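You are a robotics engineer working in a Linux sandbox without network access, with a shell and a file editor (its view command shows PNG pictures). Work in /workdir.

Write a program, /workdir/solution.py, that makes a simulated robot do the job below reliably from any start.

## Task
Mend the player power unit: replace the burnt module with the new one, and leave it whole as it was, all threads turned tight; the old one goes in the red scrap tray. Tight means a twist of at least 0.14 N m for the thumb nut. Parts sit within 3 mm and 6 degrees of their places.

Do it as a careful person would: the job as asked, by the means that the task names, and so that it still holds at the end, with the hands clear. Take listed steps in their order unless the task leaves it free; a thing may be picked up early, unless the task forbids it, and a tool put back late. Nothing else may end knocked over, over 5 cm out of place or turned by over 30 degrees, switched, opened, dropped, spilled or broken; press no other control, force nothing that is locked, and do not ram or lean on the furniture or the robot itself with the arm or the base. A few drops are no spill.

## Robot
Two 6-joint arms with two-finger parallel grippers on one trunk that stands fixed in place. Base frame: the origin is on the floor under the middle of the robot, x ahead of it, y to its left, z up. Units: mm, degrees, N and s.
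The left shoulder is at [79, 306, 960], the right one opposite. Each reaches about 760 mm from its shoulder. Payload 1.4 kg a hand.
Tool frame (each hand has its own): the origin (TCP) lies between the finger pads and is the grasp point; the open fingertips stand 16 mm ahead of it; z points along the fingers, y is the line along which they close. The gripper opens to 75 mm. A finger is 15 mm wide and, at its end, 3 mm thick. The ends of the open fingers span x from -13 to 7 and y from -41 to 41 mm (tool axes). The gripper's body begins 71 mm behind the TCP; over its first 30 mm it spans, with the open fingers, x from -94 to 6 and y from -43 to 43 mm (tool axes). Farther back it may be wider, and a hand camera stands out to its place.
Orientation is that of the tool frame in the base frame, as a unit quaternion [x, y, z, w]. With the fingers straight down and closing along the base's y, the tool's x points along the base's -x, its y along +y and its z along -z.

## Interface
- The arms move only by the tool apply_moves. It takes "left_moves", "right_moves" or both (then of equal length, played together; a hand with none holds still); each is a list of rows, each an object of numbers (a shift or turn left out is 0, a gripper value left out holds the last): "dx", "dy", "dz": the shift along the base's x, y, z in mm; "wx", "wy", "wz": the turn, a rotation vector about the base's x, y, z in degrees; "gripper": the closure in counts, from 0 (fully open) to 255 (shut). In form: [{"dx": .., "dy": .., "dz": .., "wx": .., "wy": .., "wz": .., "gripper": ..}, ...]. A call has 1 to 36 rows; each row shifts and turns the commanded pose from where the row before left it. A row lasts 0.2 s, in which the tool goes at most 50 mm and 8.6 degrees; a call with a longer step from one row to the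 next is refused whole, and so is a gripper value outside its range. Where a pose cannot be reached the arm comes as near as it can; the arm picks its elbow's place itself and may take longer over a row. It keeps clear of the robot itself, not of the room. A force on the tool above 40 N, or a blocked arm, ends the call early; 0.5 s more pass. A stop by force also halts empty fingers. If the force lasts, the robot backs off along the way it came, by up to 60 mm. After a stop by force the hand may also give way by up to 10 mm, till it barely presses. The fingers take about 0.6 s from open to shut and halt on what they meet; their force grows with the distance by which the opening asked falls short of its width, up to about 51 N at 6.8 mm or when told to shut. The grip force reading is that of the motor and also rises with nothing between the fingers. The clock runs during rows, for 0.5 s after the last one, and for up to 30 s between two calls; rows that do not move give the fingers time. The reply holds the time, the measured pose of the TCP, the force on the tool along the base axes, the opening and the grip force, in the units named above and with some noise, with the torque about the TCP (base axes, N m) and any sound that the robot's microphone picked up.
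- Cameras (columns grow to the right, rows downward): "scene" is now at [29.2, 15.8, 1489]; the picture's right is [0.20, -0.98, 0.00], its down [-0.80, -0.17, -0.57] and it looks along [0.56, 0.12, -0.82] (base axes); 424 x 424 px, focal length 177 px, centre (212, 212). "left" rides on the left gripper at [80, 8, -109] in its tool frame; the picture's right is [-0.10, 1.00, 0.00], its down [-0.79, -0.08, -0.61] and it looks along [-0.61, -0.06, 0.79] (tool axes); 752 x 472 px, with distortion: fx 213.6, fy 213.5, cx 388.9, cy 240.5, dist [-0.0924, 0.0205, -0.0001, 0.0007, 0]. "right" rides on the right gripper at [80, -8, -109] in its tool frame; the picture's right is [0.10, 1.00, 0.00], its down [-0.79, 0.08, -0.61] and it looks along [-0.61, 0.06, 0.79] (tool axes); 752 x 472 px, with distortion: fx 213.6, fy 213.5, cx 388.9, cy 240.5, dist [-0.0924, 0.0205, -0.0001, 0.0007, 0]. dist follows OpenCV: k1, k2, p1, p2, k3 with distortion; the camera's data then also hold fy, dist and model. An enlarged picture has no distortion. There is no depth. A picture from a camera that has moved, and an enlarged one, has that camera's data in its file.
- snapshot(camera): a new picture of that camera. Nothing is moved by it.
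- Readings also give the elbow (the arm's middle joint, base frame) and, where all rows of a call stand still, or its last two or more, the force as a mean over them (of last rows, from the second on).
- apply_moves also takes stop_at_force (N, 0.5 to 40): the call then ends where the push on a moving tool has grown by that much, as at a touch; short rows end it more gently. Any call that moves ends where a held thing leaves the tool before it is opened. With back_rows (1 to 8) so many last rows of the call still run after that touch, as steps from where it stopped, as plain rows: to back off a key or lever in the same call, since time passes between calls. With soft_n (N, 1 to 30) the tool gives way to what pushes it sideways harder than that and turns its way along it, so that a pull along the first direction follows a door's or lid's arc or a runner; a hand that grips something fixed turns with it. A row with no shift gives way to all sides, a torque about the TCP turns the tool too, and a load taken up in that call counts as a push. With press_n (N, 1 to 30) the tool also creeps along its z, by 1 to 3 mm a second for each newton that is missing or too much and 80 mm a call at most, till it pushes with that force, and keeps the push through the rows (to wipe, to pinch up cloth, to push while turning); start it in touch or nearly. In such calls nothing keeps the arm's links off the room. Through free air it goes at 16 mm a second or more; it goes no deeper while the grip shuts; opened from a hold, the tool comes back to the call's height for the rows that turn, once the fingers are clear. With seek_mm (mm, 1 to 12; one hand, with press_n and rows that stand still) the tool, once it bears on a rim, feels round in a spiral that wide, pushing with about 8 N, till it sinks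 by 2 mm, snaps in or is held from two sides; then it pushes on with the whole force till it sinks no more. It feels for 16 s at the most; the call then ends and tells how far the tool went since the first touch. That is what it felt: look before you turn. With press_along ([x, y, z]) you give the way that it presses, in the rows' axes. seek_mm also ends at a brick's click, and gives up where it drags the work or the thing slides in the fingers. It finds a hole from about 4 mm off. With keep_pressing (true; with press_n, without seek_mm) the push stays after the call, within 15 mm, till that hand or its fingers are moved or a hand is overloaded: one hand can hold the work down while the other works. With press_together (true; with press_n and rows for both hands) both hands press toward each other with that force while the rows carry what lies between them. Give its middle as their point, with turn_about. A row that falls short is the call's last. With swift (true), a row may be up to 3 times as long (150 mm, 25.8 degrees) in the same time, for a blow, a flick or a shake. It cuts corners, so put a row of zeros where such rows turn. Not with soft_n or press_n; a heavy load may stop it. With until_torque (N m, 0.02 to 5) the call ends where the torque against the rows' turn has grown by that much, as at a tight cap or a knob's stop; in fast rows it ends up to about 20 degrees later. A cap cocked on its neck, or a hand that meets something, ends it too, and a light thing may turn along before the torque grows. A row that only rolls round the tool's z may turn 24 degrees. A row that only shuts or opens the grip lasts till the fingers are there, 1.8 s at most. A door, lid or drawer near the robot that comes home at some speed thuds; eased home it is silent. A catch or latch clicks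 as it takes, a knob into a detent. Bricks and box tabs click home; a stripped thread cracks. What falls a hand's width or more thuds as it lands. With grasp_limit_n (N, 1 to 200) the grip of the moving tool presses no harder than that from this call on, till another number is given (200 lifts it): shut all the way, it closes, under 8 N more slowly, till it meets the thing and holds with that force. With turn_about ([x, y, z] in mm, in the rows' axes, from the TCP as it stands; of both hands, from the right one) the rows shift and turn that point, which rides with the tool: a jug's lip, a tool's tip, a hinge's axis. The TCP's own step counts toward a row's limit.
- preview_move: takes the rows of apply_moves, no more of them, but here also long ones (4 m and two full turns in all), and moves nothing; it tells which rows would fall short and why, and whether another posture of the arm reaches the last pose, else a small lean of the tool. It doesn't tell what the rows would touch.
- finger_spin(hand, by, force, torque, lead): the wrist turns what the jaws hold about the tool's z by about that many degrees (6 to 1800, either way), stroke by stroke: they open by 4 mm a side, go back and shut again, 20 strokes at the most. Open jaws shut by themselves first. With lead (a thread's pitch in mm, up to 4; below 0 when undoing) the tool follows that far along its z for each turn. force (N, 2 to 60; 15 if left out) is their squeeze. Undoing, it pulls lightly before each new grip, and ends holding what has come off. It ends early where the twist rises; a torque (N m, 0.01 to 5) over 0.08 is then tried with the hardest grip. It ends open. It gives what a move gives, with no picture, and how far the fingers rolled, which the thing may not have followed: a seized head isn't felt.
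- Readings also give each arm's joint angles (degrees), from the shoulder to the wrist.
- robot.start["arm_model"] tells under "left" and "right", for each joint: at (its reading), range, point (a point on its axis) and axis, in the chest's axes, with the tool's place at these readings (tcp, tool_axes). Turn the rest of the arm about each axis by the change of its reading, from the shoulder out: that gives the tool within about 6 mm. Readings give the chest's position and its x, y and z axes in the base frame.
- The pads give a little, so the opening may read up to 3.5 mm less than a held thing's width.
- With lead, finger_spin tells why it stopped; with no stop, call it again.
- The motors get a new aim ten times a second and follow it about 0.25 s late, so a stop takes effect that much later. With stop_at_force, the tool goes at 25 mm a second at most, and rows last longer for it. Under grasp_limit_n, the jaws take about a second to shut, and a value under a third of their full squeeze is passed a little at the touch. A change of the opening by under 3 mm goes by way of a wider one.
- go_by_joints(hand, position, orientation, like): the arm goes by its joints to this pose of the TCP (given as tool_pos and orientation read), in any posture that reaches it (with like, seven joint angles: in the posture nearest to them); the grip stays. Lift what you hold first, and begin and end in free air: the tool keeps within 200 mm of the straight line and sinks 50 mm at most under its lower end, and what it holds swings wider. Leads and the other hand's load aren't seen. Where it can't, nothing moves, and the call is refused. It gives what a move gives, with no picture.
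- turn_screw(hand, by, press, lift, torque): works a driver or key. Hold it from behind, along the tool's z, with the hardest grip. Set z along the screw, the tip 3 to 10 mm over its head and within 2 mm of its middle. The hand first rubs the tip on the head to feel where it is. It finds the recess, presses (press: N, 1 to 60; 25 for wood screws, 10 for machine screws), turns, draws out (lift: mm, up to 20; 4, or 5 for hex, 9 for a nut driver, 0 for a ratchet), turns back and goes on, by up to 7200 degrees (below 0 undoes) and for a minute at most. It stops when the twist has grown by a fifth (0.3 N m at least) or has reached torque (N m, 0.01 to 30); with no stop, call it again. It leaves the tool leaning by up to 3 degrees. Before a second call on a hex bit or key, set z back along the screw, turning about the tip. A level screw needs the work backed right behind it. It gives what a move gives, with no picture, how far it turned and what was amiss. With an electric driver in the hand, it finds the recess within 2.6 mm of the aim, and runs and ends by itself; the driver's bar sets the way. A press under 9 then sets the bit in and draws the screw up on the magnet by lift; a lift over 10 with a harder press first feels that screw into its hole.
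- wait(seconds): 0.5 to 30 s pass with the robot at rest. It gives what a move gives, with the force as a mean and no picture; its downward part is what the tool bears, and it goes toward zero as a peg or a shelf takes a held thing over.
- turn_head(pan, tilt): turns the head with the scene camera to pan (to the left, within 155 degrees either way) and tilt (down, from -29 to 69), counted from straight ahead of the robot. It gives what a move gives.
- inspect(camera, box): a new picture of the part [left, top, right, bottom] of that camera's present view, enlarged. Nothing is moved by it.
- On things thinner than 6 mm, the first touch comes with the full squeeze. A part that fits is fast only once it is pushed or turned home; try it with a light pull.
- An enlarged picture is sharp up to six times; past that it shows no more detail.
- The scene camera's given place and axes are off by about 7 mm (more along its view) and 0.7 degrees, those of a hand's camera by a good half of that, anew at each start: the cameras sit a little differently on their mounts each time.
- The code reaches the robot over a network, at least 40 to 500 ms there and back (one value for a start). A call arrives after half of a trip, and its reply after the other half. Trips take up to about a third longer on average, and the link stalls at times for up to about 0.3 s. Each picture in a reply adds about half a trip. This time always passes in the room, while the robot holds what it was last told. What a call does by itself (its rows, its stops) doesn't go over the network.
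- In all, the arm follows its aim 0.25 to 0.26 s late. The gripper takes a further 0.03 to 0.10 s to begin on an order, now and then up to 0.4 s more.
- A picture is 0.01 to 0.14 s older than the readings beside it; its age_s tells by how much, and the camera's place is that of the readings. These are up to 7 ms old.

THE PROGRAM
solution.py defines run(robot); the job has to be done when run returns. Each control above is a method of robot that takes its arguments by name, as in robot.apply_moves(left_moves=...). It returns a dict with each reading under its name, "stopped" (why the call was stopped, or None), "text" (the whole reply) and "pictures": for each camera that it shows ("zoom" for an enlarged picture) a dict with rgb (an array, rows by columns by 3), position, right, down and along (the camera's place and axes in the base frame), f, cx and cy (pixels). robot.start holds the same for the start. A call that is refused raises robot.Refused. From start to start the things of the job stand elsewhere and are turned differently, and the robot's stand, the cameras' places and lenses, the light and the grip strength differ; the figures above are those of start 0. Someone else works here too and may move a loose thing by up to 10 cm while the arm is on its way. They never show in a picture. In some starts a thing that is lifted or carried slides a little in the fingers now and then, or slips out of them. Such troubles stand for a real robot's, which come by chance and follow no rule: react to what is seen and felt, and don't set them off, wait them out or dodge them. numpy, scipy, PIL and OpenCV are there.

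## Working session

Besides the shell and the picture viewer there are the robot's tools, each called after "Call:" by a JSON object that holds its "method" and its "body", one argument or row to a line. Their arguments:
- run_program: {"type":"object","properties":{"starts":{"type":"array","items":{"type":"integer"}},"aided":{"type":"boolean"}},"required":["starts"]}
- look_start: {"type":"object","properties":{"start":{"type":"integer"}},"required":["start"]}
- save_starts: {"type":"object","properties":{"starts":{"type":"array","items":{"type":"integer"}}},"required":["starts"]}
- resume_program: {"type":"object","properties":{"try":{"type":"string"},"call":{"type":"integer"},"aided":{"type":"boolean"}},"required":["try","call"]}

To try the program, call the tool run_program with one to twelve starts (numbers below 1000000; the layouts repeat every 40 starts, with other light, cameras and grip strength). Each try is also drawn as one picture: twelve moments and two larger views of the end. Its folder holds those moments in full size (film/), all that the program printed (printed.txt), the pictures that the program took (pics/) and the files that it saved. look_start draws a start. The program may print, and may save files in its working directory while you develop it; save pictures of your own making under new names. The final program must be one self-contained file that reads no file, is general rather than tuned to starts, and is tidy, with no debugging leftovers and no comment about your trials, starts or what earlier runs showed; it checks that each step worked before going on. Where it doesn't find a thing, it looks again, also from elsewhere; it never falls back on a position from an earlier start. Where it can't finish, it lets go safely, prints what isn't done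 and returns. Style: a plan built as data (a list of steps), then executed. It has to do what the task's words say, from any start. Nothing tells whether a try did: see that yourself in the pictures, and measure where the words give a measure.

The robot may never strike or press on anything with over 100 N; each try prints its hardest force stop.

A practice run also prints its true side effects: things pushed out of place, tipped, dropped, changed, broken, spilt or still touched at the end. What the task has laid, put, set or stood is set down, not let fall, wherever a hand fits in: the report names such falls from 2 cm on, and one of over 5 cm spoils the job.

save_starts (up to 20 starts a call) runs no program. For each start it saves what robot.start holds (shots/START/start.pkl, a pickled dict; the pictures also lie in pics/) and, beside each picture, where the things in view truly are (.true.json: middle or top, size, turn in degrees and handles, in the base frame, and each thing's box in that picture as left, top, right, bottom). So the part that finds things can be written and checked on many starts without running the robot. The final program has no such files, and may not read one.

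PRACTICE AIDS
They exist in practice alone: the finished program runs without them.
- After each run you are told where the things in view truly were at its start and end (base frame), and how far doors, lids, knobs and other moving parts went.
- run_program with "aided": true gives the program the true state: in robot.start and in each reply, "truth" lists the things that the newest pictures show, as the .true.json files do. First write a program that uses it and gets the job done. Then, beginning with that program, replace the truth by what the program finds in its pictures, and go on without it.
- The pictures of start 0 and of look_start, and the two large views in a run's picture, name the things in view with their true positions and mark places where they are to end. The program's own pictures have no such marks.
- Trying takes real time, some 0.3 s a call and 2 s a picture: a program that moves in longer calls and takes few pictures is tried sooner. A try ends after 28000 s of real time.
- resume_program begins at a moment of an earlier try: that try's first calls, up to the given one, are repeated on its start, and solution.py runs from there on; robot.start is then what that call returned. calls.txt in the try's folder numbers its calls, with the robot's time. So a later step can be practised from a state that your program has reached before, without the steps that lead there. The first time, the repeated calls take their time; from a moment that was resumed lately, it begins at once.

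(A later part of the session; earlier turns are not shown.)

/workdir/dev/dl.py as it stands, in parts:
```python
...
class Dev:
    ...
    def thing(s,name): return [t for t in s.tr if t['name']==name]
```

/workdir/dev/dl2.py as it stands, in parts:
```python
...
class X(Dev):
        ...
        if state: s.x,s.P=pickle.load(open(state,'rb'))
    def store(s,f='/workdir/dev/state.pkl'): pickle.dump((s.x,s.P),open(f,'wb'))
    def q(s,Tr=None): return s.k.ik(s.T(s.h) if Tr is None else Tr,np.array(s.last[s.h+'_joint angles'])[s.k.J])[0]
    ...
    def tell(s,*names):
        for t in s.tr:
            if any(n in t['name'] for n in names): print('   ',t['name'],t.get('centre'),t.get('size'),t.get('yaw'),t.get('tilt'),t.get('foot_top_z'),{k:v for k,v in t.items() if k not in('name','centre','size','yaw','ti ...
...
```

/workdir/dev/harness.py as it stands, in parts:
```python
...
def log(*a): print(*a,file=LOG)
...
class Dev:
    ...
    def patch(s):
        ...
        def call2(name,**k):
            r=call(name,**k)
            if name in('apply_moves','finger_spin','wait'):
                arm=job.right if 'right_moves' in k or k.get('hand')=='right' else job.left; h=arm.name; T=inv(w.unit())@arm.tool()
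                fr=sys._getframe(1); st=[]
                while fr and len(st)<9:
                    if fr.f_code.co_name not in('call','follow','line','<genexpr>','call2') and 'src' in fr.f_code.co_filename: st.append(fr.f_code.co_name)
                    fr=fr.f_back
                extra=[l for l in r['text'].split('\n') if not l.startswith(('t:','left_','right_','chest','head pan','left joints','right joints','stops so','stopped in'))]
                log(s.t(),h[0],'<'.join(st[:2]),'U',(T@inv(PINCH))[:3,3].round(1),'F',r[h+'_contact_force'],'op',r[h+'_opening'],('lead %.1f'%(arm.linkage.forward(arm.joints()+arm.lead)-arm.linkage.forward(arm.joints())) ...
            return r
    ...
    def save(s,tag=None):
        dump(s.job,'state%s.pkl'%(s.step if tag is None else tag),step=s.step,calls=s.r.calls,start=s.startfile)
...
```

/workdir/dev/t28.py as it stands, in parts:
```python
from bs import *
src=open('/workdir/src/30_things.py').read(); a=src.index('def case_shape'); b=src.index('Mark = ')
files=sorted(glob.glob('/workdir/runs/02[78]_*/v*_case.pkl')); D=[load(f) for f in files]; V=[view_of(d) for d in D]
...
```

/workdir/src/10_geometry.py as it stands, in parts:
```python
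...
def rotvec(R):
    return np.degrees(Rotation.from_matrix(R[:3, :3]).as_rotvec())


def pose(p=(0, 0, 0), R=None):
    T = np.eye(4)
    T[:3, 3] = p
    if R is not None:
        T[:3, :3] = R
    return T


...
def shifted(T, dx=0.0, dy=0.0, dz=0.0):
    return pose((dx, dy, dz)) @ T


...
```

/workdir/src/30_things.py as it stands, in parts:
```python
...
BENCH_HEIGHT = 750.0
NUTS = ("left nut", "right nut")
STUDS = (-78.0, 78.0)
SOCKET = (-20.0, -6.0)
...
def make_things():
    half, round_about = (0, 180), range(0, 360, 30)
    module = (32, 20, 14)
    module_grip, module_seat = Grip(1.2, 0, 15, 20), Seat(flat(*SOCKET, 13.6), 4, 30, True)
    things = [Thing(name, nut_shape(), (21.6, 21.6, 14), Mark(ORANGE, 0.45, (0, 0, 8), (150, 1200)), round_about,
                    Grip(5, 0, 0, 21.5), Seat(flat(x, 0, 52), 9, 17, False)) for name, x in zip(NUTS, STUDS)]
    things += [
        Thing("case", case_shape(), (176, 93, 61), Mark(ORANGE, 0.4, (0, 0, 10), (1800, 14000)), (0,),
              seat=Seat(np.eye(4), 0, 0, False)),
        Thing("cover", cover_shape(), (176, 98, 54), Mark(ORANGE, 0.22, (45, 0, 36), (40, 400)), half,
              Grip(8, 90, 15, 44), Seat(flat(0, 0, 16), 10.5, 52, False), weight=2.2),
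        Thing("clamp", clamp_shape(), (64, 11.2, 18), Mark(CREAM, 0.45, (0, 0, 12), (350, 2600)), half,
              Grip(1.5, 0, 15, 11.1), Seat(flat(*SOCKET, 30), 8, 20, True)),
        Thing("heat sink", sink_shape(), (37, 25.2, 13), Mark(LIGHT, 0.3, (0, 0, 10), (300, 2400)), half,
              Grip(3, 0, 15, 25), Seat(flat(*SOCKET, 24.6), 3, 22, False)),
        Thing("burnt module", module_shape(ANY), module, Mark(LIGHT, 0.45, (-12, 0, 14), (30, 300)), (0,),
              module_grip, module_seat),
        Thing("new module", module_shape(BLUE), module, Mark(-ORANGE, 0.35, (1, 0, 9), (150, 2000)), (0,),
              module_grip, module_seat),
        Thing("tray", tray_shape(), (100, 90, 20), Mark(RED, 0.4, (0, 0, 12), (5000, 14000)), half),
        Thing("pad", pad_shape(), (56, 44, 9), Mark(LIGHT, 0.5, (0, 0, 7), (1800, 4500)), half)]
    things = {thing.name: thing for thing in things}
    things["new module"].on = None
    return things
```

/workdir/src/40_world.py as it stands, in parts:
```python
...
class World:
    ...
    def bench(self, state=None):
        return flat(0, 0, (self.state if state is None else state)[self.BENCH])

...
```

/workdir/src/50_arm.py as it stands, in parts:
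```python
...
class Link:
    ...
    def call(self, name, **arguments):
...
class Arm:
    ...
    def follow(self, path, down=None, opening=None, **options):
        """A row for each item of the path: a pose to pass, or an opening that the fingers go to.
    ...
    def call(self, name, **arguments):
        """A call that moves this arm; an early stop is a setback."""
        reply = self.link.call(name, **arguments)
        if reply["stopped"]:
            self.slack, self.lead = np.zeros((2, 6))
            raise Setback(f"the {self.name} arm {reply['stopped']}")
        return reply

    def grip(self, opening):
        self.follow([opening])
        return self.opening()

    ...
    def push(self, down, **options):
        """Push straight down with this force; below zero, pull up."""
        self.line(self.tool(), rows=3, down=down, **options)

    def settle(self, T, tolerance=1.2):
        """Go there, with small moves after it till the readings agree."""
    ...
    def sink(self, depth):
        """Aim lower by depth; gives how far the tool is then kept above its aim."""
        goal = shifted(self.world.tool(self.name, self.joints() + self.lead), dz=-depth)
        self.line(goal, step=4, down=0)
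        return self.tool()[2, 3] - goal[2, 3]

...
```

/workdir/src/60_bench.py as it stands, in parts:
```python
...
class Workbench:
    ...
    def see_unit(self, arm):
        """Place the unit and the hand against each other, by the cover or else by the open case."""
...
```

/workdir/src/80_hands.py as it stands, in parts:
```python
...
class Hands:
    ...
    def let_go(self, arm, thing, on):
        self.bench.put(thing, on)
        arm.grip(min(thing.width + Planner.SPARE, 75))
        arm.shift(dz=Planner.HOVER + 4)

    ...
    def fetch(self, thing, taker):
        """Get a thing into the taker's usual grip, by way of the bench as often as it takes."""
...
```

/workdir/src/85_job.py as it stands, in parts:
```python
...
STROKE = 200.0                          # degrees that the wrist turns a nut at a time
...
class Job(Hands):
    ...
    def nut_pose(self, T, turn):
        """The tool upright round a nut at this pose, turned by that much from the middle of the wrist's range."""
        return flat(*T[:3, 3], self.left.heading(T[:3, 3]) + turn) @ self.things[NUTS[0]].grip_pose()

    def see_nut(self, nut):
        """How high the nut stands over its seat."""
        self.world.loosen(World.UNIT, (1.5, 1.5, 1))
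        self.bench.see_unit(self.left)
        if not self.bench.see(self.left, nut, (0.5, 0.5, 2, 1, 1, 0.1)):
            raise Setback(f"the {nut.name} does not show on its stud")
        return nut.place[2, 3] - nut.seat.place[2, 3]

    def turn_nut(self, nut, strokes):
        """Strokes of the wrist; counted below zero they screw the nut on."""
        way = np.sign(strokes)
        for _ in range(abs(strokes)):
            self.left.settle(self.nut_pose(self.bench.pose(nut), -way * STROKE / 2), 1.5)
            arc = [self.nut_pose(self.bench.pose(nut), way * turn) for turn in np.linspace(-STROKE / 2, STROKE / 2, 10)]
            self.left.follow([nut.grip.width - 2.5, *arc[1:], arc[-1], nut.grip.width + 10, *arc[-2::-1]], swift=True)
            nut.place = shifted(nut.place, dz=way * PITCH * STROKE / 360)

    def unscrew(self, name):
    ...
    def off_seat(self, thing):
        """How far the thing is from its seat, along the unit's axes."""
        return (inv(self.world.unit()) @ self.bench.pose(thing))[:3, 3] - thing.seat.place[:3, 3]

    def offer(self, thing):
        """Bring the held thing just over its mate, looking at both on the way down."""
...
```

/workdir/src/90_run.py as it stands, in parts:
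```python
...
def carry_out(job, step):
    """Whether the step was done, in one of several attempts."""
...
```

```bash
cd /workdir; cut -c1-190 runs/030_start0/log.txt
```

```text
509.4 #275 r travel<look_from_above U [378.7  60.   93.3] F [1.7, 1.3, 0.0] op 49.5   
509.4 #276 v001_find_newmodule r (array([504., -55., 754.]), 'yaw 56 tilt 0') 1.0s
513.7 #277 r travel<look_from_above U [280.7  54.6  99.9] F [0.7, 1.0, 0.1] op 49.5   
513.7 #279 v002_find_newmodule r (array([503., -53., 754.]), 'yaw 55 tilt 0') 0.9s
513.7 #280 v003_newmodule r sc 1.00 n 109 d [ 0.7 -0.3 -1.4] [0.3 0.5 0. ] 1.4s
521.8 #281 r travel<stand_back U [ 597.2 -229.9  230.1] F [0.3, -0.5, 0.9] op 49.5   
527.0 #282 r travel<close_in U [281.7  47.2  46.8] F [-2.2, -1.8, -0.4] op 34.7   
527.0 #283 v004_newmodule r sc 0.95 n 108 d [ 2.  -2.9  1.5] [-0.1  0.1  0.2] 0.8s
529.6 #284 r settle<close_in U [276.5  54.4  25. ] F [-1.6, -0.3, 0.6] op 34.7   
530.6 #285 r settle<close_in U [277.1  52.5  24.5] F [3.4, 2.3, 0.2] op 34.7   
531.6 #286 r settle<close_in U [280.5  52.6  23.9] F [-2.9, -2.1, 1.4] op 34.7   
531.6 #287 v005_newmodule r sc 0.91 n 109 d [0.6 0.  0.3] [ 0.2  0.1 -0. ] 0.9s
534.4 #288 r settle<close_in U [280.4  51.7  13.2] F [0.6, 0.4, -0.3] op 34.7   
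536.1 #289 r grip<shut_on U [279.9  52.2  12. ] F [-1.5, -0.1, 0.5] op 18.8   
537.3 #290 r shift<pick U [281.5  49.7  19.3] F [0.1, -0.1, -0.3] op 18.8   
537.3 #291 v006_newmodule r sc 1.00 n 73 d [ 0.7 -0.   0.3] [ 0.5 -0.3  0.3] 0.1s
542.0 #292 r travel<set_down U [248.5  -9.2  31.3] F [-0.1, 0.8, -0.8] op 18.8   
542.0 #293 v007_newmodule r sc 1.00 n 74 d [-0.5 -0.2  0.1] [1.  0.3 0.9] 0.1s
543.9 #294 r set_down<lay_down U [247.6 -10.   19.2] F [0.1, -1.1, -0.3] op 18.8   
545.1 #295 r sink<set_down U [248.2 -10.4  13.5] F [0.4, -0.3, -0.1] op 19.0   
546.5 #296 r sink<set_down U [248.4 -10.6  11.7] F [0.7, -0.3, 4.4] op 19.0   
547.9 #297 r push<set_down U [249.5 -10.   12.4] F [0.6, 0.4, 0.3] op 19.0 lead -1.7  
549.1 #298 r grip<let_go U [249.5 -10.4  11.9] F [0.2, 0.4, 0.0] op 33.9 lead -2.4  
550.7 #299 r shift<let_go U [251.4 -11.9  47.1] F [-0.4, -0.4, 0.2] op 33.9   
550.7 #300 v008_newmodule r sc 1.00 n 108 d [ 0.7 -0.6  0. ] [-1.1 -1.3  0.3] 1.1s
557.2 #301 r travel<stand_back U [ 594.4 -229.7  229.1] F [1.3, 0.6, 0.9] op 33.9   
562.4 #302 l travel<close_in U [250.5 -10.8  46.6] F [-0.8, 0.8, 0.4] op 33.7   
562.4 #303 v009_newmodule l sc 1.00 n 107 d [2.8 1.  4.3] [ 0.7  0.2 -1.1] 1.7s
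565.8 #304 l settle<close_in U [251.1  -9.   27.9] F [1.3, -2.1, -0.4] op 33.7   
565.8 #305 v010_newmodule l sc 1.00 n 109 d [ 0.8 -0.6 -0.6] [ 0.2  0.1 -0.1] 0.6s
568.2 #306 l settle<close_in U [251.6  -8.3  14.9] F [0.1, 0.1, 0.6] op 33.7   
569.4 #307 l grip<shut_on U [251.6  -7.8  14.3] F [1.2, -0.8, 1.4] op 18.9   
570.6 #308 l shift<pick U [248.7  -9.7  24. ] F [-1.3, 1.2, -0.1] op 18.9   
570.6 #309 v011_newmodule l sc 0.99 n 70 d [ 0.9 -0.6  1.9] [ 1.3 -0.1  1.2] 0.1s
570.6 #310 v012_newmodule l sc 0.99 n 69 d [0.1 0.  0.1] [-0.1 -0.  -0.2] 0.1s
===== got 570.6 #310
576.9 #311 l travel<offer U [-20.7  -4.5  70.2] F [-2.2, 0.9, -1.4] op 18.9   
576.9 #312 v013_case l sc 0.89 n 292 d [-1.2 -0.2  0.6] [0.  0.1 0.1] 1.3s
576.9 #313 v014_newmodule l sc 0.99 n 75 d [-0.9  0.2 -0.6] [-0.8 -0.2 -0.8] 0.1s
580.9 #314 l settle<offer U [-20.8  -6.   37.7] F [0.5, 0.4, 0.3] op 18.9   
580.9 #315 v015_case l sc 0.93 n 276 d [0.8 0.  0.1] [ 0.1 -0.  -0.1] 0.2s
580.9 #316 v016_newmodule l sc 0.99 n 69 d [ 0.5 -0.1  0.6] [-0.   0.3 -0. ] 0.1s
583.5 #317 l settle<offer U [-21.5  -4.7  30.2] F [0.2, 0.0, -0.4] op 18.9   
584.6 #318 l settle<offer U [-19.   -5.4  30.1] F [1.0, -0.7, 0.3] op 18.9   
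585.6 #319 l settle<offer U [-20.5  -6.5  30.3] F [-0.2, 0.1, 0.0] op 18.9   
586.6 #320 l settle<offer U [-21.   -5.   29.6] F [0.2, -0.1, -0.1] op 18.9   
===== offered 586.6 #320 [-0.32  0.55  5.18]
587.8 #321 l sink U [-21.2  -5.2  26.6] F [-0.5, 0.3, 0.5] op 18.9   
1.0110269835308827 [-0.52  0.4   2.17]
589.0 #322 l sink U [-21.5  -5.2  25.8] F [-1.1, 0.2, 2.5] op 18.9   
4.217471424457813 [-0.85  0.42  1.37]
590.4 #323 l push U [-21.5  -5.6  25.1] F [0.9, 0.5, 2.0] op 18.9 lead -4.8  ['heard: snap']
2 [-0.86 -0.01  0.66]
591.9 #324 l push U [-21.   -5.7  25. ] F [-0.2, 0.8, 3.7] op 18.9 lead -7.1  
3 [-0.34 -0.09  0.56]
593.3 #325 l push U [-20.5  -5.8  24.7] F [0.2, 0.6, 4.9] op 18.9 lead -9.4  
4 [ 0.07 -0.27  0.26]
594.7 #326 l push U [-20.5  -6.3  24.5] F [-1.0, -0.3, 4.1] op 18.9 lead -14.0  
6 [ 0.07 -0.7   0.05]
596.1 #327 l push U [-20.4  -6.   24.4] F [0.4, 1.3, 7.9] op 18.9 lead -18.6  
8 [ 0.18 -0.46 -0.04]
597.6 #328 l push U [-20.6  -6.6  24.1] F [-0.7, 0.9, 9.0] op 18.9 lead -23.1  
10 [-0.01 -1.04 -0.34]
599.1 #329 l push U [-20.8  -6.6  23.9] F [0.8, 0.6, 12.2] op 18.9 lead -29.6  
13 [-0.17 -1.05 -0.53]
600.5 #330 l push U [-20.9  -5.8  25.4] F [0.1, 0.3, -0.4] op 18.9 lead -1.2  
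601.7 #331 l grip<let_go U [-21.2  -5.7  25.3] F [0.4, -0.3, -0.5] op 33.9 lead -2.7  
603.3 #332 l shift<let_go U [-20.1  -5.6  60.8] F [0.7, 0.6, -0.7] op 33.9   
603.3 #333 v017_case l sc 0.85 n 334 d [0.3 0.5 1.3] [ 0.2 -0.  -0. ] 0.2s
603.3 #334 v018_newmodule l sc 0.97 n 95 d [-0.8 -0.4 -0.4] [-0.6 -0.4 -0.2] 0.3s
True [-1.11 -0.54  0.67] [ 0.05 -0.07 -0.41]
===== in 603.3 #334
```

```bash
cd /workdir; python3 - <<'E'
def sub(f,*pairs):
    s=open(f).read()
    for a,b in pairs:
        assert s.count(a)==1,(f,a,s.count(a)); s=s.replace(a,b)
    open(f,'w').write(s)
sub('src/30_things.py',("*SOCKET, 13.6","*SOCKET, 14.1"),("*SOCKET, 24.6","*SOCKET, 25"))
s=open('src/85_job.py').read()
s+='''
    def lower_onto(self, thing):
        """Lower the offered thing till it is borne; gives how high over its seat it then stands."""
        for _ in range(int(thing.seat.entry / 4) + 4):
            if self.left.sink(4) > 3 + 2.5 * thing.weight:
                break
        return self.off_seat(thing)[2]
'''
s=s.replace('''            arc = [self.nut_pose(self.bench.pose(nut), way * turn) for turn in np.linspace(-STROKE / 2, STROKE / 2, 10)]
            self.left.follow([nut.grip.width - 2.5, *arc[1:], arc[-1], nut.grip.width + 10, *arc[-2::-1]], swift=True)
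''','''            arc = [self.nut_pose(self.bench.pose(nut), way * turn) for turn in np.linspace(-STROKE / 2, STROKE / 2, 10)]
            loaded = [shifted(T, dz=min(0, 2.5 * way)) for T in arc[1:]]
            self.left.follow([nut.grip.width - 2.5, *loaded, arc[-1], nut.grip.width + 10, *arc[-2::-1]], swift=True)
''')
open('src/85_job.py','w').write(s)
E
cat > solution.py <<'E'
import sys; sys.path.insert(0,'/workdir/dev')
from harness import *
def run(robot):
    d=Dev(robot,'/workdir/runs/030_start0/state_in.pkl'); j=d.job; L,R=j.left,j.right; w=j.world
    try:
        for name,fs in (('heat sink',(2,4)),('clamp',(2,4,6,8,11,14)),('cover',(3,6))):
            t=j.things[name]
            j.get=lambda: j.fetch(t,L)
            assert carry_out(j,('get',))
            j.offer(t); d.save('_offered'+name[:3]); log('===== offered',name,d.t(),j.off_seat(t))
            log(j.lower_onto(t),j.off_seat(t))
            for f in fs:
                L.push(f); log(f,j.off_seat(t))
            L.push(0.5); j.let_go(L,t,'unit')
            if name!='cover': j.bench.see_unit(L)
            log(j.bench.see(L,t,(2,2,2,2,2,3)),j.off_seat(t),rotvec(t.place)); d.save('_in'+name[:3]); log('===== in',d.t())
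            tell(d.r.truth,'case',name)
        t=j.things['right nut']; assert carry_out(j,('get',)); j.offer(t); d.save('_offerednut'); log('===== offered',d.t(),j.off_seat(t))
        log(j.lower_onto(t),j.off_seat(t)); L.push(1); log(j.off_seat(t))
        j.bench.put(t,'unit'); L.grip(32); t.place=shifted(t.seat.place,dz=j.off_seat(t)[2]); log('nut',j.see_nut(t))
        for k in range(3):
            j.turn_nut(t,-3); log('nut',j.see_nut(t)); d.save('_nut%d'%k); log('===== nut',k,d.t())
        L.settle(j.nut_pose(j.bench.pose(t),0),1)
        r=j.link.call('finger_spin',hand='left',by=720,lead=0.8,torque=0.2,force=20); log(r['text']); log('nut',j.see_nut(t)); tell(d.r.truth,'case','nut')
    except Exception: log(traceback.format_exc()); d.save('_fail')
E
tail -1 runs/030_start0/calls.txt
```

```text
334 604.3 s inspect
```

Call:
{"method": "resume_program", "body": {
  "try": "runs/030_start0",
  "call": 334,
  "aided": true
}}

```text
start 0: the program ran to its end; ended at 729 s after 81 calls; force stops 0; side effects: pu cover is still touched; picture: runs/031_start0/film.png
truly, at the start (base frame, mm): power unit case middle [528.0, 250.0, 780.0], turned -125.0 degrees; vented cover middle [528.0, 250.0, 793.0], turned -125.0 degrees; new module middle [508.0, -144.0, 757.0], turned 54.0 degrees; thumb nut middle [572.0, 314.0, 809.0], turned -125.0 degrees; thumb nut middle [484.0, 185.0, 809.0], turned -125.0 degrees; red scrap tray top [507.0, 42.0, 754.0], turned 117.0 degrees; scrap tray middle [507.0, 42.0, 760.0], turned 117.0 degrees; parts pad middle [615.0, -105.0, 754.0], turned -90.0 degrees
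truly, at the end (base frame, mm): power unit case middle [465.0, 238.0, 780.0], turned -93.0 degrees; heat sink middle [461.0, 257.0, 784.0], turned -92.0 degrees; vented cover middle [467.0, 240.0, 812.0], turned -93.0 degrees; new module middle [461.0, 256.0, 773.0], turned -92.0 degrees; heat sink clamp middle [460.0, 258.0, 792.0], turned -93.0 degrees; thumb nut middle [457.0, 390.0, 757.0], turned 68.0 degrees; thumb nut middle [457.0, 442.0, 757.0], turned 92.0 degrees; burnt module middle [510.0, 38.0, 761.0], turned -30.0 degrees; red scrap tray top [508.0, 41.0, 754.0], turned 117.0 degrees; scrap tray middle [508.0, 41.0, 760.0], turned 117.0 degrees; power unit leaflet middle [539.0, -425.0, 883.0], turned -90.0 degrees; player front panel middle [822.0, 122.0, 789.0], turned -5.0 degrees; parts pad middle [615.0, -105.0, 754.0], turned -90.0 degrees; large cross screwdriver middle [774.0, 76.0, 795.0], turned -178.0 degrees; steel rule middle [861.0, 228.0, 751.0], turned -172.0 degrees; tweezers leg middle [864.0, 359.0, 755.0], turned to -0.0 degrees (shut 0.0, open 4.0)
truly, parts that move: tweezers leg turns from 0 (shut) to 4 (open) degrees: -0 at the start, -0 to -0 on the way, -0 at the end
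    power unit case [465.0, 238.0, 780.0] -93.0 0 [750.0, 811.0] 
    heat sink [461.0, 256.0, 784.0] -92.0 12 [774.0, 794.0] 
    heat sink clamp [525.0, 404.0, 759.0] 12.0 0 [750.0, 768.0] 
    power unit case [465.0, 238.0, 780.0] -93.0 0 [750.0, 811.0] 
    heat sink clamp [460.0, 258.0, 792.0] -93.0 3 [781.0, 803.0]
```

```bash
cd /workdir; cut -c1-170 runs/031_start0/log.txt
```

```text
608.7 #335 l travel<close_in U [-137.8   92.6   46.4] F [-0.5, 0.7, -0.2] op 38.9   
608.7 #336 v001_heatsink l sc 0.99 n 197 d [-1.4  2.3 -2.6] [0.4 0.3 0. ] 2.7s
613.2 #337 l settle<close_in U [-139.2   89.7   23.4] F [-0.3, -0.1, 0.8] op 38.9   
613.2 #338 v002_heatsink l sc 1.00 n 202 d [ 0.  -0.3 -0.2] [ 0.  -0.2  0. ] 2.4s
617.6 #339 l settle<close_in U [-136.7   90.8   11.2] F [2.6, 0.3, 0.1] op 38.9   
618.6 #340 l settle<close_in U [-139.7   91.1   10.3] F [-0.3, -0.5, 0.1] op 38.9   
620.5 #341 l grip<shut_on U [-139.7   90.8   10.8] F [0.0, 0.7, -0.1] op 24.0   
621.7 #342 l shift<pick U [-139.1   89.1   23.4] F [-0.1, 0.4, 0.2] op 24.0   
621.7 #343 v003_heatsink l sc 1.00 n 175 d [0.1 0.  1.3] [ 0.1 -0.2  0.1] 0.5s
621.7 #344 v004_heatsink l sc 0.99 n 175 d [-0.1  0.   0.2] [0.  0.1 0. ] 0.5s
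628.8 #345 l travel<offer U [-21.   -4.9  71.6] F [-0.3, -0.2, -0.2] op 24.0   
628.8 #346 v005_case l sc 0.92 n 282 d [0.7 1.1 0.3] [ 0.2 -0.  -0.1] 1.4s
628.8 #347 v006_heatsink l sc 0.99 n 172 d [-0.1 -0.1 -0.3] [0.6 0.  0.6] 0.5s
633.4 #348 l settle<offer U [-21.   -7.7  43.2] F [-2.4, 0.2, -0.5] op 24.0   
634.4 #349 l settle<offer U [-19.4  -4.6  46.1] F [-0.8, 0.9, -0.1] op 24.0   
634.4 #350 v007_case l sc 0.88 n 302 d [ 0.7 -0.1  0.5] [ 0.1 -0.  -0. ] 0.2s
634.4 #351 v008_heatsink l sc 0.98 n 178 d [0.4 0.1 0.3] [-0.1  0.1 -0.2] 0.5s
637.4 #352 l settle<offer U [-19.7  -4.4  40.2] F [0.5, -0.5, 2.9] op 24.0   
638.4 #353 l settle<offer U [-18.1  -4.7  39.8] F [-0.9, 0.5, 1.6] op 24.0   
639.4 #354 l settle<offer U [-19.1  -4.8  40.1] F [0.1, 0.8, 1.0] op 24.0   
640.5 #355 l settle<offer U [-19.1  -4.7  40. ] F [0.0, -0.3, 2.5] op 24.0   
641.5 #356 l settle<offer U [-19.7  -5.   39.9] F [-0.7, 0.0, 1.3] op 24.0   
642.5 #357 l settle<offer U [-20.   -4.9  40. ] F [-0.1, -0.1, 1.0] op 24.0   
643.6 #358 l settle<offer U [-20.4  -4.5  40. ] F [-1.1, 0.1, -0.4] op 24.0   
===== offered heat sink 643.6 #358 [-0.09  1.42  6.47]
644.8 #359 l sink<lower_onto U [-20.   -4.4  39.5] F [0.3, -0.4, 4.7] op 24.0   
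5.970235777866492 [0.31 1.53 5.97]
646.5 #360 l push U [-18.6  -4.5  39.8] F [-0.6, 0.4, 3.7] op 24.0 lead -4.8  
2 [1.76 1.37 6.27]
647.9 #361 l push U [-18.4  -5.   39.3] F [-1.1, -0.2, 5.8] op 24.0 lead -9.6  
4 [1.96 0.96 5.76]
649.4 #362 l push U [-18.3  -4.4  40. ] F [1.6, 0.6, 2.9] op 24.0 lead -1.2  
650.7 #363 l grip<let_go U [-19.9  -8.3  35.6] F [-2.6, 0.8, -0.5] op 39.1 lead -1.9  
652.4 #364 l shift<let_go U [-19.6  -8.2  69.5] F [2.0, 0.2, -0.9] op 39.1   
652.4 #365 v009_case l sc 0.90 n 369 d [-0.5  0.2  0.1] [0.1 0.  0. ] 0.2s
652.4 #366 v010_heatsink l sc 0.84 n 202 d [-4.1 -1.1  0.8] [ 0.1 -6.7  1.3] 1.1s
True [-1.88  0.41  7.25] [ 0.14 -6.63  1.05]
===== in 652.4 #366
!!!!!     power unit case [465.0, 238.0, 780.0] -93.0 0 [750.0, 811.0] 
!!!!!     heat sink [461.0, 256.0, 784.0] -92.0 12 [774.0, 794.0] 
!!!!!     heat sink clamp [525.0, 404.0, 759.0] 12.0 0 [750.0, 768.0] 
659.0 #367 l travel<close_in U [-173.7   51.8   49.8] F [-1.1, -0.2, 1.2] op 24.7   
659.0 #368 v011_clamp l sc 1.00 n 118 d [-1.8  1.4 -0.5] [0.2 0.4 0.3] 1.1s
662.0 #369 l settle<close_in U [-170.8   51.8   28.7] F [0.1, 0.0, 0.1] op 24.7   
662.0 #370 v012_clamp l sc 1.00 n 116 d [ 0.1 -1.6 -0.1] [-0.  -0.1 -0.2] 0.6s
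664.5 #371 l settle<close_in U [-171.5   52.4   14.3] F [0.6, 0.6, 0.1] op 24.7   
665.5 #372 l settle<close_in U [-170.6   52.3   17.9] F [1.6, 0.4, -1.5] op 24.7   
666.7 #373 l grip<shut_on U [-170.6   52.3   17.8] F [0.6, -1.4, 0.5] op 10.6   
668.0 #374 l shift<pick U [-170.3   52.    33.2] F [0.6, 0.7, -0.2] op 10.6   
668.0 #375 v013_clamp l sc 1.00 n 61 d [ 0.3  0.1 -0. ] [-0.2 -0.5  0.1] 0.1s
668.0 #376 v014_clamp l sc 1.00 n 61 d [ 0.1  0.  -0.1] [ 0.1 -0.1 -0. ] 0.1s
674.2 #377 l travel<offer U [-19.6  -5.3  81.5] F [-0.8, -0.1, 0.0] op 10.6   
674.2 #378 v015_case l sc 0.95 n 323 d [0.4 0.7 0.2] [ 0.1 -0.  -0. ] 1.2s
674.2 #379 v016_clamp l sc 0.89 n 57 d [-0.1 -0.4 -0.2] [ 0.7 -1.5  0.2] 0.3s
678.2 #380 l settle<offer U [-19.2  -5.6  62.2] F [0.2, 0.3, 0.1] op 10.6   
678.2 #381 v017_case l sc 0.95 n 280 d [-0.1 -0.1  0.1] [0.  0.1 0. ] 0.1s
678.2 #382 v018_clamp l sc 0.83 n 53 d [ 0.8 -0.1  0.4] [-0.4  1.3 -0.1] 0.3s
681.0 #383 l settle<offer U [-20.4  -6.2  55.1] F [1.8, -0.3, 0.5] op 10.6   
682.0 #384 l settle<offer U [-21.   -7.   54.9] F [1.5, -0.5, -0.6] op 10.6   
683.0 #385 l settle<offer U [-21.   -5.6  56.3] F [0.1, 1.1, -0.3] op 10.6   
===== offered clamp 683.0 #385 [-0.16 -0.22  9.94]
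684.2 #386 l sink<lower_onto U [-20.7  -4.3  53.9] F [-0.4, 0.1, 0.5] op 10.6   
685.5 #387 l sink<lower_onto U [-21.8  -4.6  52.4] F [0.3, 1.0, 3.4] op 10.6   
5.96220407935823 [-0.99  0.93  5.96]
686.9 #388 l push U [-22.1  -5.6  50.9] F [0.6, -0.2, 1.3] op 10.6 lead -4.9  
2 [-1.28 -0.12  4.55]
688.3 #389 l push U [-22.1  -5.5  50.5] F [-0.6, -0.6, 2.8] op 10.6 lead -9.7  
4 [-1.25  0.02  4.06]
689.7 #390 l push U [-22.6  -5.6  49.7] F [1.1, 0.4, 4.6] op 10.6 lead -14.4  
6 [-1.75 -0.06  3.28]
691.1 #391 l push U [-21.8  -5.7  49.3] F [0.1, 0.4, 7.0] op 10.6 lead -19.1  
8 [-0.93 -0.13  2.88]
692.5 #392 l push U [-21.8  -6.1  48.6] F [-1.5, 0.3, 9.3] op 10.6 lead -25.9  
11 [-0.74 -0.56  2.2 ]
694.0 #393 l push U [-21.6  -6.4  47.9] F [-1.1, 1.4, 12.6] op 10.6 lead -32.6  
14 [-0.48 -0.87  1.53]
695.4 #394 l push U [-21.4  -5.6  49.5] F [-0.9, 0.8, 2.9] op 10.6 lead -1.2  
696.6 #395 l grip<let_go U [-21.8  -5.8  48.7] F [0.1, 0.0, 0.5] op 24.9 lead -2.8  
698.2 #396 l shift<let_go U [-20.9  -5.1  84.5] F [-0.9, 0.7, -1.5] op 24.9   
698.2 #397 v019_case l sc 0.89 n 369 d [-0.5  0.2  0.2] [ 0.  -0.   0.1] 0.2s
698.2 #398 v020_clamp l sc 0.96 n 72 d [-0.4 -0.   0.6] [-0.9 -1.4 -0.5] 0.3s
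True [-0.7  -0.08  3.76] [-0.53 -2.45 -0.08]
===== in 698.2 #398
!!!!!     power unit case [465.0, 238.0, 780.0] -93.0 0 [750.0, 811.0] 
!!!!!     heat sink clamp [460.0, 258.0, 792.0] -93.0 3 [781.0, 803.0] 
704.0 #399 l travel<close_in U [-331.2   10.2   82.3] F [-0.1, 0.2, 1.0] op 58.3   
704.0 #400 v021_cover l sc 0.99 n 588 d [-5.9 -3.9 -0.7] [-0.2  0.3  0.5] 1.6s
707.5 #401 l settle<close_in U [-332.4    9.8   61.6] F [0.3, 1.0, 0.0] op 58.3   
707.5 #402 v022_cover l sc 0.99 n 531 d [ 0.3 -0.  -0.5] [-0.1 -0.1 -0. ] 1.3s
710.5 #403 l settle<close_in U [-330.3    9.    47.2] F [0.4, 0.3, 0.7] op 58.3   
711.5 #404 l settle<close_in U [-332.     7.8   47. ] F [0.8, 0.7, 0.0] op 58.3   
713.2 #405 l grip<shut_on U [-332.5    8.2   46.6] F [-0.1, -0.7, 2.3] op 43.8   
714.5 #406 l shift<pick U [-328.3    3.4   57.6] F [-0.4, -0.7, -0.9] op 43.8   
714.5 #407 v023_cover l sc 0.99 n 509 d [0.  0.5 1.5] [ 0.1 -0.  -0.1] 0.5s
714.5 #408 v024_cover l sc 1.00 n 508 d [-0.   0.1  0.1] [0. 0. 0.] 0.6s
721.4 #409 l travel<offer U [ -3.5  -0.4 131.2] F [-0.6, -0.5, -1.2] op 43.4   
721.4 #410 v025_case l sc 0.89 n 118 d [1.7 2.1 0.7] [ 0.3 -0.1 -0.1] 1.4s
721.4 #411 v026_cover l sc 0.98 n 521 d [-0.  -0.2 -5.3] [ 0.4 -0.   0.1] 0.6s
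726.2 #412 l settle<offer U [-1.   0.5 84.1] F [-1.5, -0.2, -1.0] op 43.4   
726.2 #413 v027_case l sc 0.00 n 0 d [0.4 3.5 2.2] [ 0.5 -0.   0. ] 0.1s
726.2 #414 v028_case l sc 0.61 n 79 d [ 0.5 -7.6 -0.4] [-0.1  0.  -0.1] 1.0s
726.2 #415 v029_case l sc 0.51 n 71 d [ 3.  -3.7 -0.1] [-0.   0.   0.2] 2.0s
Traceback (most recent call last):
  File "solution.py", line 10, in run
    j.offer(t); d.save('_offered'+name[:3]); log('===== offered',name,d.t(),j.off_seat(t))
    ~~~~~~~^^^
  File "/workdir/src/85_job.py", line 214, in offer
    bench.see_unit(arm)
    ~~~~~~~~~~~~~~^^^^^
  File "/workdir/src/60_bench.py", line 90, in see_unit
    raise Setback("the power unit does not show where it stood")
core.Setback: the power unit does not show where it stood
```

```bash
cd /workdir; ls; wc -l src/*.py dev/*.py; cat solution.py; ls runs/031_start0
```

```text
dev
mont.py
pics
runs
shots
solution.py
src
start0
tab.py
v.png
   157 src/10_geometry.py
   231 src/20_vision.py
   173 src/30_things.py
    99 src/35_search.py
    90 src/40_world.py
   179 src/50_arm.py
   175 src/60_bench.py
   247 src/70_planner.py
   207 src/80_hands.py
   223 src/85_job.py
    28 src/90_run.py
    22 dev/bs.py
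    42 dev/bundle.py
    50 dev/core.py
    45 dev/dl.py
    74 dev/dl2.py
    68 dev/ef.py
    29 dev/ex.py
    73 dev/harness.py
    40 dev/kin.py
    12 dev/lay.py
    27 dev/ms.py
    45 dev/plan40.py
    29 dev/shapes.py
    12 dev/t1.py
    22 dev/t10.py
    13 dev/t11.py
    21 dev/t12.py
    33 dev/t13.py
    11 dev/t14.py
    10 dev/t15.py
     9 dev/t16.py
     9 dev/t17.py
    12 dev/t18.py
     8 dev/t19.py
     7 dev/t2.py
    25 dev/t20.py
    13 dev/t21.py
    15 dev/t22.py
     7 dev/t23.py
    11 dev/t24.py
    21 dev/t25.py
    17 dev/t26.py
     7 dev/t27.py
    14 dev/t28.py
    13 dev/t3.py
    17 dev/t4.py
     6 dev/t5.py
    12 dev/t6.py
     8 dev/t7.py
     9 dev/t8.py
     6 dev/t9.py
  2733 total
import sys; sys.path.insert(0,'/workdir/dev')
from harness import *
def run(robot):
    d=Dev(robot,'/workdir/runs/030_start0/state_in.pkl'); j=d.job; L,R=j.left,j.right; w=j.world
    try:
        for name,fs in (('heat sink',(2,4)),('clamp',(2,4,6,8,11,14)),('cover',(3,6))):
            t=j.things[name]
            j.get=lambda: j.fetch(t,L)
            assert carry_out(j,('get',))
            j.offer(t); d.save('_offered'+name[:3]); log('===== offered',name,d.t(),j.off_seat(t))
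            log(j.lower_onto(t),j.off_seat(t))
            for f in fs:
                L.push(f); log(f,j.off_seat(t))
            L.push(0.5); j.let_go(L,t,'unit')
            if name!='cover': j.bench.see_unit(L)
            log(j.bench.see(L,t,(2,2,2,2,2,3)),j.off_seat(t),rotvec(t.place)); d.save('_in'+name[:3]); log('===== in',d.t())
            tell(d.r.truth,'case',name)
        t=j.things['right nut']; assert carry_out(j,('get',)); j.offer(t); d.save('_offerednut'); log('===== offered',d.t(),j.off_seat(t))
        log(j.lower_onto(t),j.off_seat(t)); L.push(1); log(j.off_seat(t))
        j.bench.put(t,'unit'); L.grip(32); t.place=shifted(t.seat.place,dz=j.off_seat(t)[2]); log('nut',j.see_nut(t))
        for k in range(3):
            j.turn_nut(t,-3); log('nut',j.see_nut(t)); d.save('_nut%d'%k); log('===== nut',k,d.t())
        L.settle(j.nut_pose(j.bench.pose(t),0),1)
        r=j.link.call('finger_spin',hand='left',by=720,lead=0.8,torque=0.2,force=20); log(r['text']); log('nut',j.see_nut(t)); tell(d.r.truth,'case','nut')
    except Exception: log(traceback.format_exc()); d.save('_fail')
calls.txt
film
film.png
log.txt
pics
printed.txt
solution.py
state_fail.pkl
state_incla.pkl
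state_inhea.pkl
state_offeredcla.pkl
state_offeredhea.pkl
v001_heatsink.jpg
v001_heatsink.pkl
v002_heatsink.jpg
v002_heatsink.pkl
v003_heatsink.jpg
v003_heatsink.pkl
v004_heatsink.jpg
v004_heatsink.pkl
v005_case.jpg
v005_case.pkl
v006_heatsink.jpg
v006_heatsink.pkl
v007_case.jpg
v007_case.pkl
v008_heatsink.jpg
v008_heatsink.pkl
v009_case.jpg
v009_case.pkl
v010_heatsink.jpg
v010_heatsink.pkl
v011_clamp.jpg
v011_clamp.pkl
v012_clamp.jpg
v012_clamp.pkl
v013_clamp.jpg
v013_clamp.pkl
v014_clamp.jpg
v014_clamp.pkl
v015_case.jpg
v015_case.pkl
v016_clamp.jpg
v016_clamp.pkl
v017_case.jpg
v017_case.pkl
v018_clamp.jpg
v018_clamp.pkl
v019_case.jpg
v019_case.pkl
v020_clamp.jpg
v020_clamp.pkl
v021_cover.jpg
v021_cover.pkl
v022_cover.jpg
v022_cover.pkl
v023_cover.jpg
v023_cover.pkl
v024_cover.jpg
v024_cover.pkl
v025_case.jpg
v025_case.pkl
v026_cover.jpg
v026_cover.pkl
v027_case.jpg
v027_case.pkl
v028_case.jpg
v028_case.pkl
v029_case.jpg
v029_case.pkl
```

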